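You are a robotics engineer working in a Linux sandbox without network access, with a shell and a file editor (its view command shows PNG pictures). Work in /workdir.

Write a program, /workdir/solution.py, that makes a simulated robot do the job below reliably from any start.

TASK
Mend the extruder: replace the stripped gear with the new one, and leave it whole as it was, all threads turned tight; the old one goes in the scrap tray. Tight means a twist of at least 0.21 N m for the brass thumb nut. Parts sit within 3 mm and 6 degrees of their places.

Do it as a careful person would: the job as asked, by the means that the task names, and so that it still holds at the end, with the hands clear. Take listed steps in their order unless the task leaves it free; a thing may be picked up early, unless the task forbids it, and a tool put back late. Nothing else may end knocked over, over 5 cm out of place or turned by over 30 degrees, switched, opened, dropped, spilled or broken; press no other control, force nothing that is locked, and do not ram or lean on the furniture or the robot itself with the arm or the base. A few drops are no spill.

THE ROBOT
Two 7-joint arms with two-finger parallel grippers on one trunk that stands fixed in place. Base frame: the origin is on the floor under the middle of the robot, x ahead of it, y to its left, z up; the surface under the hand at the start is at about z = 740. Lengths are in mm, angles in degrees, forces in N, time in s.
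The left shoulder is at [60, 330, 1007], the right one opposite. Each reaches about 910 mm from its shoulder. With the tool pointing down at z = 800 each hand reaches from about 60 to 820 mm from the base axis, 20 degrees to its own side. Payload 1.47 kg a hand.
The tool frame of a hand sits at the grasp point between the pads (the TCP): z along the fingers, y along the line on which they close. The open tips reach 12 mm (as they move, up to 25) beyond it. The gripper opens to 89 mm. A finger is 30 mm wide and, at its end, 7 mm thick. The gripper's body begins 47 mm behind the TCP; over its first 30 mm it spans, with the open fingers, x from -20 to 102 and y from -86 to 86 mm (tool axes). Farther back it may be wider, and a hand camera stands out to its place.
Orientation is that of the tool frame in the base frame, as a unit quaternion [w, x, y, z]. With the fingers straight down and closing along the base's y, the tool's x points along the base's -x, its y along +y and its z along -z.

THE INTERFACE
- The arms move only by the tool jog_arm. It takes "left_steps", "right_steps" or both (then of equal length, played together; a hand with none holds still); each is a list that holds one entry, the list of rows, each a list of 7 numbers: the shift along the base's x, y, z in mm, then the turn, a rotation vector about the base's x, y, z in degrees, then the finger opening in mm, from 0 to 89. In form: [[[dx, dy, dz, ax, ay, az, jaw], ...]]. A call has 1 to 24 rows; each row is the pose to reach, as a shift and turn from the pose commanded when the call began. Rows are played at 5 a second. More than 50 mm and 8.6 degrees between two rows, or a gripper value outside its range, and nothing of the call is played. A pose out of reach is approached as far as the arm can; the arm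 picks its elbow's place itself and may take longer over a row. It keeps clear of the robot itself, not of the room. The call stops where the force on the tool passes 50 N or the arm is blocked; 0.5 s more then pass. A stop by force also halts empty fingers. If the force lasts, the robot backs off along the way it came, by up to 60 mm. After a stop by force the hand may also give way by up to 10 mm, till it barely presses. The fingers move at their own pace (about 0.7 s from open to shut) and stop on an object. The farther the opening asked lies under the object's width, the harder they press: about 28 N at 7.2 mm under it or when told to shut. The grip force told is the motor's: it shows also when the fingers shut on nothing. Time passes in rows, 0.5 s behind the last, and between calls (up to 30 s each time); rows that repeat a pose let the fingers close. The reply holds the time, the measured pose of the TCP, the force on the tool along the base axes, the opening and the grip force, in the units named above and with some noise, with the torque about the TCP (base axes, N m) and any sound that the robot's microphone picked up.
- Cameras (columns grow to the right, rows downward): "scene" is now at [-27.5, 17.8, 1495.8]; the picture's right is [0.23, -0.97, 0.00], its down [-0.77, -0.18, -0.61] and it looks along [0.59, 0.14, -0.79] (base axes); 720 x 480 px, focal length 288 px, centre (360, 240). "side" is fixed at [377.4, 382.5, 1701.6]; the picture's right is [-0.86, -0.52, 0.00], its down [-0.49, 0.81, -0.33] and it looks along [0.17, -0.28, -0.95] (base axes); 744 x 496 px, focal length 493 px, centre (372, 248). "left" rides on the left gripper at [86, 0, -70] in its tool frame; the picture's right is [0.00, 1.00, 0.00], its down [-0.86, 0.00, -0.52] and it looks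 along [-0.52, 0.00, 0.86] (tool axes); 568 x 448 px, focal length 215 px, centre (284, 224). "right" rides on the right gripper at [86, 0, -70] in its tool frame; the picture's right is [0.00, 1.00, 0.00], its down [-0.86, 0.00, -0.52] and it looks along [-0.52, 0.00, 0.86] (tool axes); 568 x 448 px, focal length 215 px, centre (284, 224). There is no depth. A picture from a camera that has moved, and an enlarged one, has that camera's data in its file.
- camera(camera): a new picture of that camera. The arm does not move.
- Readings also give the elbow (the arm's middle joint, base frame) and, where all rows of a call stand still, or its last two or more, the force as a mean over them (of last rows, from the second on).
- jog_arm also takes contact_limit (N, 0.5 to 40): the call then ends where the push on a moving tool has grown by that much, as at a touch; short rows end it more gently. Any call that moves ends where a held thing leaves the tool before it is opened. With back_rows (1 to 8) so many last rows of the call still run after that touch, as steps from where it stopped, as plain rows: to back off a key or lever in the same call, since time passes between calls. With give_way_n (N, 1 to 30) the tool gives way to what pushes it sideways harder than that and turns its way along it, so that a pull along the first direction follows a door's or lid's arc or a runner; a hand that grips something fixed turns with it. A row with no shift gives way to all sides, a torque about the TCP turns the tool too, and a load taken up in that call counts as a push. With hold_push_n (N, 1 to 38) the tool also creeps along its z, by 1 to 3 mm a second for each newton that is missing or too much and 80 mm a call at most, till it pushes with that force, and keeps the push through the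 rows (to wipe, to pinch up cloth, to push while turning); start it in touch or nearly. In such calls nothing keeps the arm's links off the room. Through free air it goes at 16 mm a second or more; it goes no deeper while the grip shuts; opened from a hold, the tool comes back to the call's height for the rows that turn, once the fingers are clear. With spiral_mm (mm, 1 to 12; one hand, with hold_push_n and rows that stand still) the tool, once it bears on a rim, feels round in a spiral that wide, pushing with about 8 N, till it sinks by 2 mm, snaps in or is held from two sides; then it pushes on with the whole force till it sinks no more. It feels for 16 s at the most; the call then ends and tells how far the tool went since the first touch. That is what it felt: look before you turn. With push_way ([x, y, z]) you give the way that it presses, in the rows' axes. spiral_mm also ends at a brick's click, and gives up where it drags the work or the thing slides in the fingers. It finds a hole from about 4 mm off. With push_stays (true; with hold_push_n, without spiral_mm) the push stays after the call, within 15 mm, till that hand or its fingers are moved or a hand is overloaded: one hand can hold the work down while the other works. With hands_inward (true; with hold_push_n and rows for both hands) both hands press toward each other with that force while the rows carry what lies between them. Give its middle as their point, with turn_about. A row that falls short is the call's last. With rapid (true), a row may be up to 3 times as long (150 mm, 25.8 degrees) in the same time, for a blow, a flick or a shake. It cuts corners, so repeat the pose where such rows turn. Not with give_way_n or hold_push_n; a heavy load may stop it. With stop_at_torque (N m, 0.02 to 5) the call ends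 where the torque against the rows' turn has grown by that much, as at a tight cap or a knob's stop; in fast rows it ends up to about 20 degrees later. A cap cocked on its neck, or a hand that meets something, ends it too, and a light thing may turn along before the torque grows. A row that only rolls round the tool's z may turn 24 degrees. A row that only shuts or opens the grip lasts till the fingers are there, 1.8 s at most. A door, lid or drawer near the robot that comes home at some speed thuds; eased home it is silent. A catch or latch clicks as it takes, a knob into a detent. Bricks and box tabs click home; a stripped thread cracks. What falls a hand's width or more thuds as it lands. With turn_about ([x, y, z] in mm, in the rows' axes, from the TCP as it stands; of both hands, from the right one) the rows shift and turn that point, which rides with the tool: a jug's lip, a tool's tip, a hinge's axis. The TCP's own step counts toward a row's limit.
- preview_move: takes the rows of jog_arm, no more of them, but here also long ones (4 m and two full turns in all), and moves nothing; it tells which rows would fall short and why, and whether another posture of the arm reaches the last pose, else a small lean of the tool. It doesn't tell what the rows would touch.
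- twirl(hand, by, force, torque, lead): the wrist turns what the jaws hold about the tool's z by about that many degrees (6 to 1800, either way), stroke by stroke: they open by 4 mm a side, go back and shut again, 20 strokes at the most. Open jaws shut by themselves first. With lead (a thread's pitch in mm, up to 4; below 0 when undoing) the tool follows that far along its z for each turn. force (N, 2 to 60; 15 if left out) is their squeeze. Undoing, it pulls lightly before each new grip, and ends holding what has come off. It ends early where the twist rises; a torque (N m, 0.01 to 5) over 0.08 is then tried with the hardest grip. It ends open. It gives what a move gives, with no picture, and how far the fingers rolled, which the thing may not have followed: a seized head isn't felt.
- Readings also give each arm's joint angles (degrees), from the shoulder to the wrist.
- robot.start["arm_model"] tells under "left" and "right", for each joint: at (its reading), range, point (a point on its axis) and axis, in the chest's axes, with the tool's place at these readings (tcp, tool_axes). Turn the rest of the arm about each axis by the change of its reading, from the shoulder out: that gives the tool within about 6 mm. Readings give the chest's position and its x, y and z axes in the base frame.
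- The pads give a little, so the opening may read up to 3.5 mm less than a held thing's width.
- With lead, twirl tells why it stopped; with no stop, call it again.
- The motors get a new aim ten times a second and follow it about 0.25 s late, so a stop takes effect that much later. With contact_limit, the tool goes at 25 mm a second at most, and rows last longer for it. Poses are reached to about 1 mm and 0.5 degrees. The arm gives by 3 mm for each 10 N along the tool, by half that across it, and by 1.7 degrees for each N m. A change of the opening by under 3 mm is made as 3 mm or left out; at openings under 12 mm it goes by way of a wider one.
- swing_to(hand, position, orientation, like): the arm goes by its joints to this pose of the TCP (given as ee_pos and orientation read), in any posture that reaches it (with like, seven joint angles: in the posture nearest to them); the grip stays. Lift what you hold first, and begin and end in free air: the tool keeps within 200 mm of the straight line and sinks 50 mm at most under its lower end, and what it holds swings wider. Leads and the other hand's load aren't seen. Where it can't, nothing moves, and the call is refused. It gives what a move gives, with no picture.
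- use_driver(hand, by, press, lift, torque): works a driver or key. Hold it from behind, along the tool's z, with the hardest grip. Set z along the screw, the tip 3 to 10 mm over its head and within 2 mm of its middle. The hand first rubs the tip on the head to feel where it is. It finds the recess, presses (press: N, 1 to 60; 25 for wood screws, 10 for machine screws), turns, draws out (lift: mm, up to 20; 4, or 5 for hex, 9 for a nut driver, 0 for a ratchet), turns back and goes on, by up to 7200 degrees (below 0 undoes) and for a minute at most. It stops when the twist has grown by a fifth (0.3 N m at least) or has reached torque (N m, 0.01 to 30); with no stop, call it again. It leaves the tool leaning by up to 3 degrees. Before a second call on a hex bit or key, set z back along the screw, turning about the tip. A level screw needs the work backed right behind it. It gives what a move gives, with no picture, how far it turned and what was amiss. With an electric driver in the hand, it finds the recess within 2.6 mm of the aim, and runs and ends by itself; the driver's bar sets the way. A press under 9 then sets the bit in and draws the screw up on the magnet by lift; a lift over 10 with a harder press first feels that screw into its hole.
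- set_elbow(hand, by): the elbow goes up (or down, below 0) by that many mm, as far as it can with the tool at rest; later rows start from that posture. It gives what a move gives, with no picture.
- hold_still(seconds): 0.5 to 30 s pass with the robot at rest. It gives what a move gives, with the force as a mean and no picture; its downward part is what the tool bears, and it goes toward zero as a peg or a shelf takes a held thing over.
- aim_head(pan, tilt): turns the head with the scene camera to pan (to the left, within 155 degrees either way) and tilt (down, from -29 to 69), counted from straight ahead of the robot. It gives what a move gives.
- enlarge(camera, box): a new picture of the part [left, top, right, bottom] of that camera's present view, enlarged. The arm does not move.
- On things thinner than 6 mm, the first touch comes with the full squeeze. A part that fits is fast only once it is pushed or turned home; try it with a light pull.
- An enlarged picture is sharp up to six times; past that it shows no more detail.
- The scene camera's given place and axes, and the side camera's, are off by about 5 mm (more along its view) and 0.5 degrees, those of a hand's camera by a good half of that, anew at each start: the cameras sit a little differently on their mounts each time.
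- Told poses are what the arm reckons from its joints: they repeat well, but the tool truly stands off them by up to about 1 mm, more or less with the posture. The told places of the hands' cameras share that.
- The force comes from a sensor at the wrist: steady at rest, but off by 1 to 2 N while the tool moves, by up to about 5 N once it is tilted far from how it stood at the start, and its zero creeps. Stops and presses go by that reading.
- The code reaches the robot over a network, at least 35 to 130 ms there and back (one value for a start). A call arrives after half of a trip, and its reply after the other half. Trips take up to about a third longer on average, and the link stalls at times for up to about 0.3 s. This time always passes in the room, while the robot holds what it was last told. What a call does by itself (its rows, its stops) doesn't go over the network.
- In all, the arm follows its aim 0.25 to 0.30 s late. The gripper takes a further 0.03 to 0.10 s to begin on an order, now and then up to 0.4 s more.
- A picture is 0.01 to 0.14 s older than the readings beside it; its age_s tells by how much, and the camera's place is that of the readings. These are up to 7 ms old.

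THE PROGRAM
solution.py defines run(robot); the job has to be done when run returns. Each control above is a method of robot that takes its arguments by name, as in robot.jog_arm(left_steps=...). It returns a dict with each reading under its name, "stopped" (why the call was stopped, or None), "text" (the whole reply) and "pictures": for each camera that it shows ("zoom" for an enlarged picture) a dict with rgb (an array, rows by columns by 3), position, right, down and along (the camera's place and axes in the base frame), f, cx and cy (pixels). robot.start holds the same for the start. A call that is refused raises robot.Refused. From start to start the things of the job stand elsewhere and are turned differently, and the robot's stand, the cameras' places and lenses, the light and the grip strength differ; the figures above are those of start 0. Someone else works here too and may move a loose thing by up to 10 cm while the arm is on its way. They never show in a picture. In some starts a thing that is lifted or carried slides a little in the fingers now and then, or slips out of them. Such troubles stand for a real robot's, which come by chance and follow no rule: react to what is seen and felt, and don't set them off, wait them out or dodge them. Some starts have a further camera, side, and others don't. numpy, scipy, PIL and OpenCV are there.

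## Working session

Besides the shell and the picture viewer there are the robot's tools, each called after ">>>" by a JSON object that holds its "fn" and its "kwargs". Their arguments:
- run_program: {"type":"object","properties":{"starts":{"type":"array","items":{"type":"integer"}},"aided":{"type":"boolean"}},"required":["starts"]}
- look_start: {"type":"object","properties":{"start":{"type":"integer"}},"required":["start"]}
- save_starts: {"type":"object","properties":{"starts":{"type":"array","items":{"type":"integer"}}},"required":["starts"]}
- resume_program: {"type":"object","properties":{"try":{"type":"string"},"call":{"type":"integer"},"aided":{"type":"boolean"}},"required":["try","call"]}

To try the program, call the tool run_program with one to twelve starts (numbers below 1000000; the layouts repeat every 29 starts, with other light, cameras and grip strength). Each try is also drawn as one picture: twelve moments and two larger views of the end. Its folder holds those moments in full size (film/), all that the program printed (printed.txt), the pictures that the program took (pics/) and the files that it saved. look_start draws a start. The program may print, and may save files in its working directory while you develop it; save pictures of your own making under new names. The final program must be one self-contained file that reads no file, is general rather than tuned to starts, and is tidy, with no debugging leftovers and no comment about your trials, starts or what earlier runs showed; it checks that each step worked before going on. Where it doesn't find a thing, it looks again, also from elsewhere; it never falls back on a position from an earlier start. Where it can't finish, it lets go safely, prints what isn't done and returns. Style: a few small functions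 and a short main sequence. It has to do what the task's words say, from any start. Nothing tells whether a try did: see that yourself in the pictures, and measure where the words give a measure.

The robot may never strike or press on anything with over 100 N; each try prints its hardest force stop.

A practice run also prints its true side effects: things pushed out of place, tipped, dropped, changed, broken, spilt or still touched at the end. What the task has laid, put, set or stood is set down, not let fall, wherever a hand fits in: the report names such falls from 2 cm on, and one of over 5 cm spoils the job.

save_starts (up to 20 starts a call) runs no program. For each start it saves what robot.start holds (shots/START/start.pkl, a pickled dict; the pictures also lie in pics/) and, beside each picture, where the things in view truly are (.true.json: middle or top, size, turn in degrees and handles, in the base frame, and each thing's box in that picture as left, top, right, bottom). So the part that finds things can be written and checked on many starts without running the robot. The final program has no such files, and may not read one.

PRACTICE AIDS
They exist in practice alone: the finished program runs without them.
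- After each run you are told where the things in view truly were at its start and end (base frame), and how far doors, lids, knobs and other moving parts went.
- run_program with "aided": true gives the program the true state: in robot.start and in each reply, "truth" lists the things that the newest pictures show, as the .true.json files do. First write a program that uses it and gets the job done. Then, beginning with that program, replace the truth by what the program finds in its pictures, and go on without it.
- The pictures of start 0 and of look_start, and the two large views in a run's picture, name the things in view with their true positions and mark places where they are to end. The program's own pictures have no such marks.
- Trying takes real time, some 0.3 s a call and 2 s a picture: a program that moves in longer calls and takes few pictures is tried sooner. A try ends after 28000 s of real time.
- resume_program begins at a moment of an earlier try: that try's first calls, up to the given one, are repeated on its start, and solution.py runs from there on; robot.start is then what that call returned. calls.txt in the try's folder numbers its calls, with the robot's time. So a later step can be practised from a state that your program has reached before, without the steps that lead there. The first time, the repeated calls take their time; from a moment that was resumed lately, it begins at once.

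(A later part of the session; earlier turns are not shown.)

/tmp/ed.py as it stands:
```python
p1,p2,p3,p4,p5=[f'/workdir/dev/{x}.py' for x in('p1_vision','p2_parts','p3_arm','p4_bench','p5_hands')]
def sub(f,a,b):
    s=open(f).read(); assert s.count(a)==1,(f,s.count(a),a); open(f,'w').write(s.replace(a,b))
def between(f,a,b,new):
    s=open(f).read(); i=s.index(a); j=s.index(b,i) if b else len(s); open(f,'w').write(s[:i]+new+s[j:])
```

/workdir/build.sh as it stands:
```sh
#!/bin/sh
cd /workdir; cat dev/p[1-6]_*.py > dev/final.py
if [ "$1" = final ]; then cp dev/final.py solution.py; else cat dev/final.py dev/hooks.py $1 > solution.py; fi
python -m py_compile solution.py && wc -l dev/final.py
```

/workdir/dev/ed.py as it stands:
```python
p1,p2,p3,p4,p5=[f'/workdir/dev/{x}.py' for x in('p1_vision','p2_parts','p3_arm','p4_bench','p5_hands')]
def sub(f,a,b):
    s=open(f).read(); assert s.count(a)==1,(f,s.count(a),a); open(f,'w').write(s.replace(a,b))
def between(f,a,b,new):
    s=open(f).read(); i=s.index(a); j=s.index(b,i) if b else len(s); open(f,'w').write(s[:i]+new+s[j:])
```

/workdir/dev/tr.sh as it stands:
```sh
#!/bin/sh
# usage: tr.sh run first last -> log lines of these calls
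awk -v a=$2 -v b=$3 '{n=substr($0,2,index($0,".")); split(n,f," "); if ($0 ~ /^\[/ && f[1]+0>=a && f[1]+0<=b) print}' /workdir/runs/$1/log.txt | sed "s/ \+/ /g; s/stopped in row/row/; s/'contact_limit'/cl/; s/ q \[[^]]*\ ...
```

>>> {"fn": "run_program", "kwargs": {"starts": [6,7,17,18,25], "aided": true}}

```text
start 6: the program ran to its end; ended at 408 s after 135 calls; force stops 0; side effects: none; picture: runs/029_start6/film.png
truly, at the start (base frame, mm): new gear middle [415.0, 90.0, 753.0], turned -86.0 degrees; large drive gear middle [483.0, -90.0, 828.0], turned -90.0 degrees; gear bridge middle [483.0, -60.0, 844.0], turned -90.0 degrees; brass thumb nut middle [483.0, 13.0, 855.0], turned -90.0 degrees; brass thumb nut middle [483.0, -133.0, 855.0], turned -90.0 degrees; stripped gear middle [483.0, -54.0, 818.0], turned -90.0 degrees; scrap tray top [454.0, -227.0, 744.0], turned -32.0 degrees; scrap tray middle [454.0, -227.0, 751.0], turned -32.0 degrees
truly, at the end (base frame, mm): new gear middle [415.0, 90.0, 753.0], turned -86.0 degrees; large drive gear middle [483.0, -90.0, 828.0], turned -90.0 degrees; gear bridge middle [483.0, -60.0, 844.0], turned -90.0 degrees; brass thumb nut middle [434.0, 1191.0, 754.0], turned -91.0 degrees; brass thumb nut middle [483.0, -133.0, 855.0], turned -90.0 degrees; stripped gear middle [483.0, -54.0, 818.0], turned -90.0 degrees; scrap tray top [454.0, -227.0, 744.0], turned -32.0 degrees; scrap tray middle [454.0, -227.0, 751.0], turned -32.0 degrees
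84 set_down DROP first thumb nut at [  2. 127.  56.]131 find the first thumb nut is not to be seen  at [  2. 129. 154.] 0 OFF [([434.0, 1191.0, 754.0], 90), ([483.0, -133.0, 855.0], 0)]
Stopped, as the first thumb nut is not to be seen. Not done: unscrew the first thumb nut; unscrew the second thumb nut; take off the bridge; take off the bushing; take off the drive gear; scrap the stripped gear; put on the new gear; put on the drive gear; put on the bushing; put on the bridge; screw on the first thumb nut; screw on the second thumb nut
steps done 0

start 7: the program ran to its end; ended at 873 s after 258 calls; force stops 0; side effects: ext bush on the floor; picture: runs/029_start7/film.png
truly, at the start (base frame, mm): new gear middle [450.0, -96.0, 753.0], turned -89.0 degrees; large drive gear middle [533.0, 10.0, 828.0], turned -90.0 degrees; gear bridge middle [533.0, 40.0, 844.0], turned -90.0 degrees; brass thumb nut middle [533.0, 113.0, 855.0], turned -90.0 degrees; brass thumb nut middle [533.0, -33.0, 855.0], turned -90.0 degrees; stripped gear middle [533.0, 46.0, 818.0], turned -90.0 degrees; scrap tray top [588.0, -185.0, 744.0], turned -90.0 degrees; scrap tray middle [588.0, -185.0, 751.0], turned -90.0 degrees
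truly, at the end (base frame, mm): new gear middle [450.0, -96.0, 753.0], turned -89.0 degrees; large drive gear middle [533.0, 10.0, 828.0], turned -90.0 degrees; gear bridge middle [371.0, 62.0, 744.0], turned -116.0 degrees; brass thumb nut middle [539.0, 208.0, 747.0], turned -71.0 degrees; brass thumb nut middle [478.0, -180.0, 747.0], turned -72.0 degrees; stripped gear middle [533.0, 46.0, 818.0], turned -90.0 degrees; scrap tray top [588.0, -185.0, 744.0], turned -90.0 degrees
90 set_down DROP first thumb nut at [  4. 172.  51.]  at [  6. 168.   6.] 0
130 set_down DROP second thumb nut at [ -4. -84. 127.]  at [ -0. -73. 122.] 0
177 set_down DROP bridge at [-40.   2. 109.]  at [-161.   21.    4.] 0
208 set_down DROP bushing at [-23.   6. 113.]254 find the bushing is not to be seen  at [-29.   5. 153.] 0
Stopped, as the bushing is not to be seen. Not done: take off the bushing; take off the drive gear; scrap the stripped gear; put on the new gear; put on the drive gear; put on the bushing; put on the bridge; screw on the first thumb nut; screw on the second thumb nut
steps done 3

start 17: the program ran to its end; ended at 405 s after 134 calls; force stops 0; side effects: ext nut0 on the floor; picture: runs/029_start17/film.png
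truly, at the start (base frame, mm): new gear middle [768.0, 98.0, 753.0], turned -156.0 degrees; large drive gear middle [633.0, -41.0, 828.0], turned -90.0 degrees; gear bridge middle [633.0, -10.0, 844.0], turned -90.0 degrees; brass thumb nut middle [633.0, 63.0, 855.0], turned -90.0 degrees; brass thumb nut middle [633.0, -83.0, 855.0], turned -90.0 degrees; stripped gear middle [633.0, -4.0, 818.0], turned -90.0 degrees; scrap tray top [688.0, -235.0, 744.0], turned -90.0 degrees
truly, at the end (base frame, mm): new gear middle [768.0, 98.0, 753.0], turned -156.0 degrees; large drive gear middle [633.0, -41.0, 828.0], turned -90.0 degrees; gear bridge middle [633.0, -10.0, 844.0], turned -90.0 degrees; brass thumb nut middle [940.0, 374.0, 14.0], turned -75.0 degrees; brass thumb nut middle [633.0, -83.0, 855.0], turned -90.0 degrees; stripped gear middle [633.0, -4.0, 818.0], turned -90.0 degrees; scrap tray top [688.0, -235.0, 744.0], turned -90.0 degrees
84 set_down DROP first thumb nut at [  1.  96. 127.]130 find the first thumb nut is not to be seen  at [  2.  99. 155.] 0 OFF [([940.0, 374.0, 14.0], 90), ([633.0, -83.0, 855.0], 0)]
Stopped, as the first thumb nut is not to be seen. Not done: unscrew the first thumb nut; unscrew the second thumb nut; take off the bridge; take off the bushing; take off the drive gear; scrap the stripped gear; put on the new gear; put on the drive gear; put on the bushing; put on the bridge; screw on the first thumb nut; screw on the second thumb nut
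steps done 0

start 18: the program ran to its end; ended at 2258 s after 714 calls; force stops 0; side effects: none; picture: runs/029_start18/film.png
truly, at the start (base frame, mm): new gear middle [700.0, 31.0, 753.0], turned -175.0 degrees; large drive gear middle [583.0, -91.0, 828.0], turned -90.0 degrees; gear bridge middle [583.0, -60.0, 844.0], turned -90.0 degrees; brass thumb nut middle [583.0, 13.0, 855.0], turned -90.0 degrees; brass thumb nut middle [583.0, -133.0, 855.0], turned -90.0 degrees; stripped gear middle [583.0, -54.0, 818.0], turned -90.0 degrees; scrap tray top [638.0, -285.0, 744.0], turned -90.0 degrees
truly, at the end (base frame, mm): new gear middle [584.0, -54.0, 818.0], turned 180.0 degrees; idler bushing middle [583.0, -54.0, 835.0], turned -91.0 degrees; large drive gear middle [583.0, -91.0, 828.0], turned -75.0 degrees; gear bridge middle [498.0, -58.0, 755.0], turned -80.0 degrees; brass thumb nut middle [391.0, 71.0, 747.0], turned 179.0 degrees; brass thumb nut middle [587.0, -327.0, 754.0], turned 122.0 degrees; stripped gear middle [640.0, -281.0, 757.0], turned -28.0 degrees; scrap tray top [641.0, -285.0, 744.0], turned -88.0 degrees
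84 set_down DROP first thumb nut at [  3. 138.  91.]  at [-192.  130.    7.] 179
122 set_down DROP second thumb nut at [ -7. -96. 127.]  at [   5. -268.   14.] 90
188 set_down DROP drive gear at [ -41. -160.   44.]  at [ -39. -151.   11.] 0
242 set_down DROP new gear at [ 22. 173.  32.]  at [ 28. 166.  13.] 0
296 approach the drive gear is not where it was  at [-117. -168.   11.] 0
340 slide_on DROP bushing at [-127.  -90.   32.]  at [-144.  -94.    5.] 0
401 slide_on DROP bridge at [-82.   3.  65.]710 find the bridge is not to be seen  at [-76.   3. 152.] 0 OFF [([498.0, -58.0, 755.0], 90)]
Stopped, as the bridge is not to be seen. Not done: put on the bridge; screw on the first thumb nut; screw on the second thumb nut
steps done 9

start 25: the program ran to its end; ended at 2646 s after 526 calls; force stops 0; side effects: ext worn was dropped, not set down; picture: runs/029_start25/film.png
truly, at the start (base frame, mm): new gear middle [753.0, -78.0, 753.0], turned 161.0 degrees; large drive gear middle [633.0, -41.0, 828.0], turned -90.0 degrees; gear bridge middle [633.0, -10.0, 844.0], turned -90.0 degrees; brass thumb nut middle [633.0, 63.0, 855.0], turned -90.0 degrees; brass thumb nut middle [633.0, -83.0, 855.0], turned -90.0 degrees; stripped gear middle [633.0, -4.0, 818.0], turned -90.0 degrees; scrap tray top [688.0, -235.0, 744.0], turned -90.0 degrees; scrap tray middle [688.0, -235.0, 751.0], turned -90.0 degrees
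truly, at the end (base frame, mm): new gear middle [752.0, -79.0, 753.0], turned 161.0 degrees; large drive gear middle [473.0, -155.0, 751.0], turned -89.0 degrees; gear bridge middle [529.0, -16.0, 744.0], turned -97.0 degrees; brass thumb nut middle [641.0, 188.0, 747.0], turned -9.0 degrees; brass thumb nut middle [593.0, -167.0, 747.0], turned 6.0 degrees; stripped gear middle [786.0, -62.0, 758.0], turned -26.0 degrees; scrap tray top [688.0, -235.0, 744.0], turned -90.0 degrees
102 set_down DROP second thumb nut at [ -39. -166.   31.]  at [ -40. -157.    8.] 0
133 set_down DROP bridge at [-24.   1. 128.]  at [-104.   -5.    5.] 0
164 set_down DROP bushing at [-130.    5.   32.]  at [-133.   17.    4.] 0
218 set_down DROP stripped gear at [  8. -29. 128.]522 find the stripped gear is not to be seen  at [  9. -34. 161.] 0 OFF [([786.0, -62.0, 758.0], 127)]
Stopped, as the stripped gear is not to be seen. Not done: scrap the stripped gear; put on the new gear; put on the drive gear; put on the bushing; put on the bridge; screw on the first thumb nut; screw on the second thumb nut
steps done 5
```

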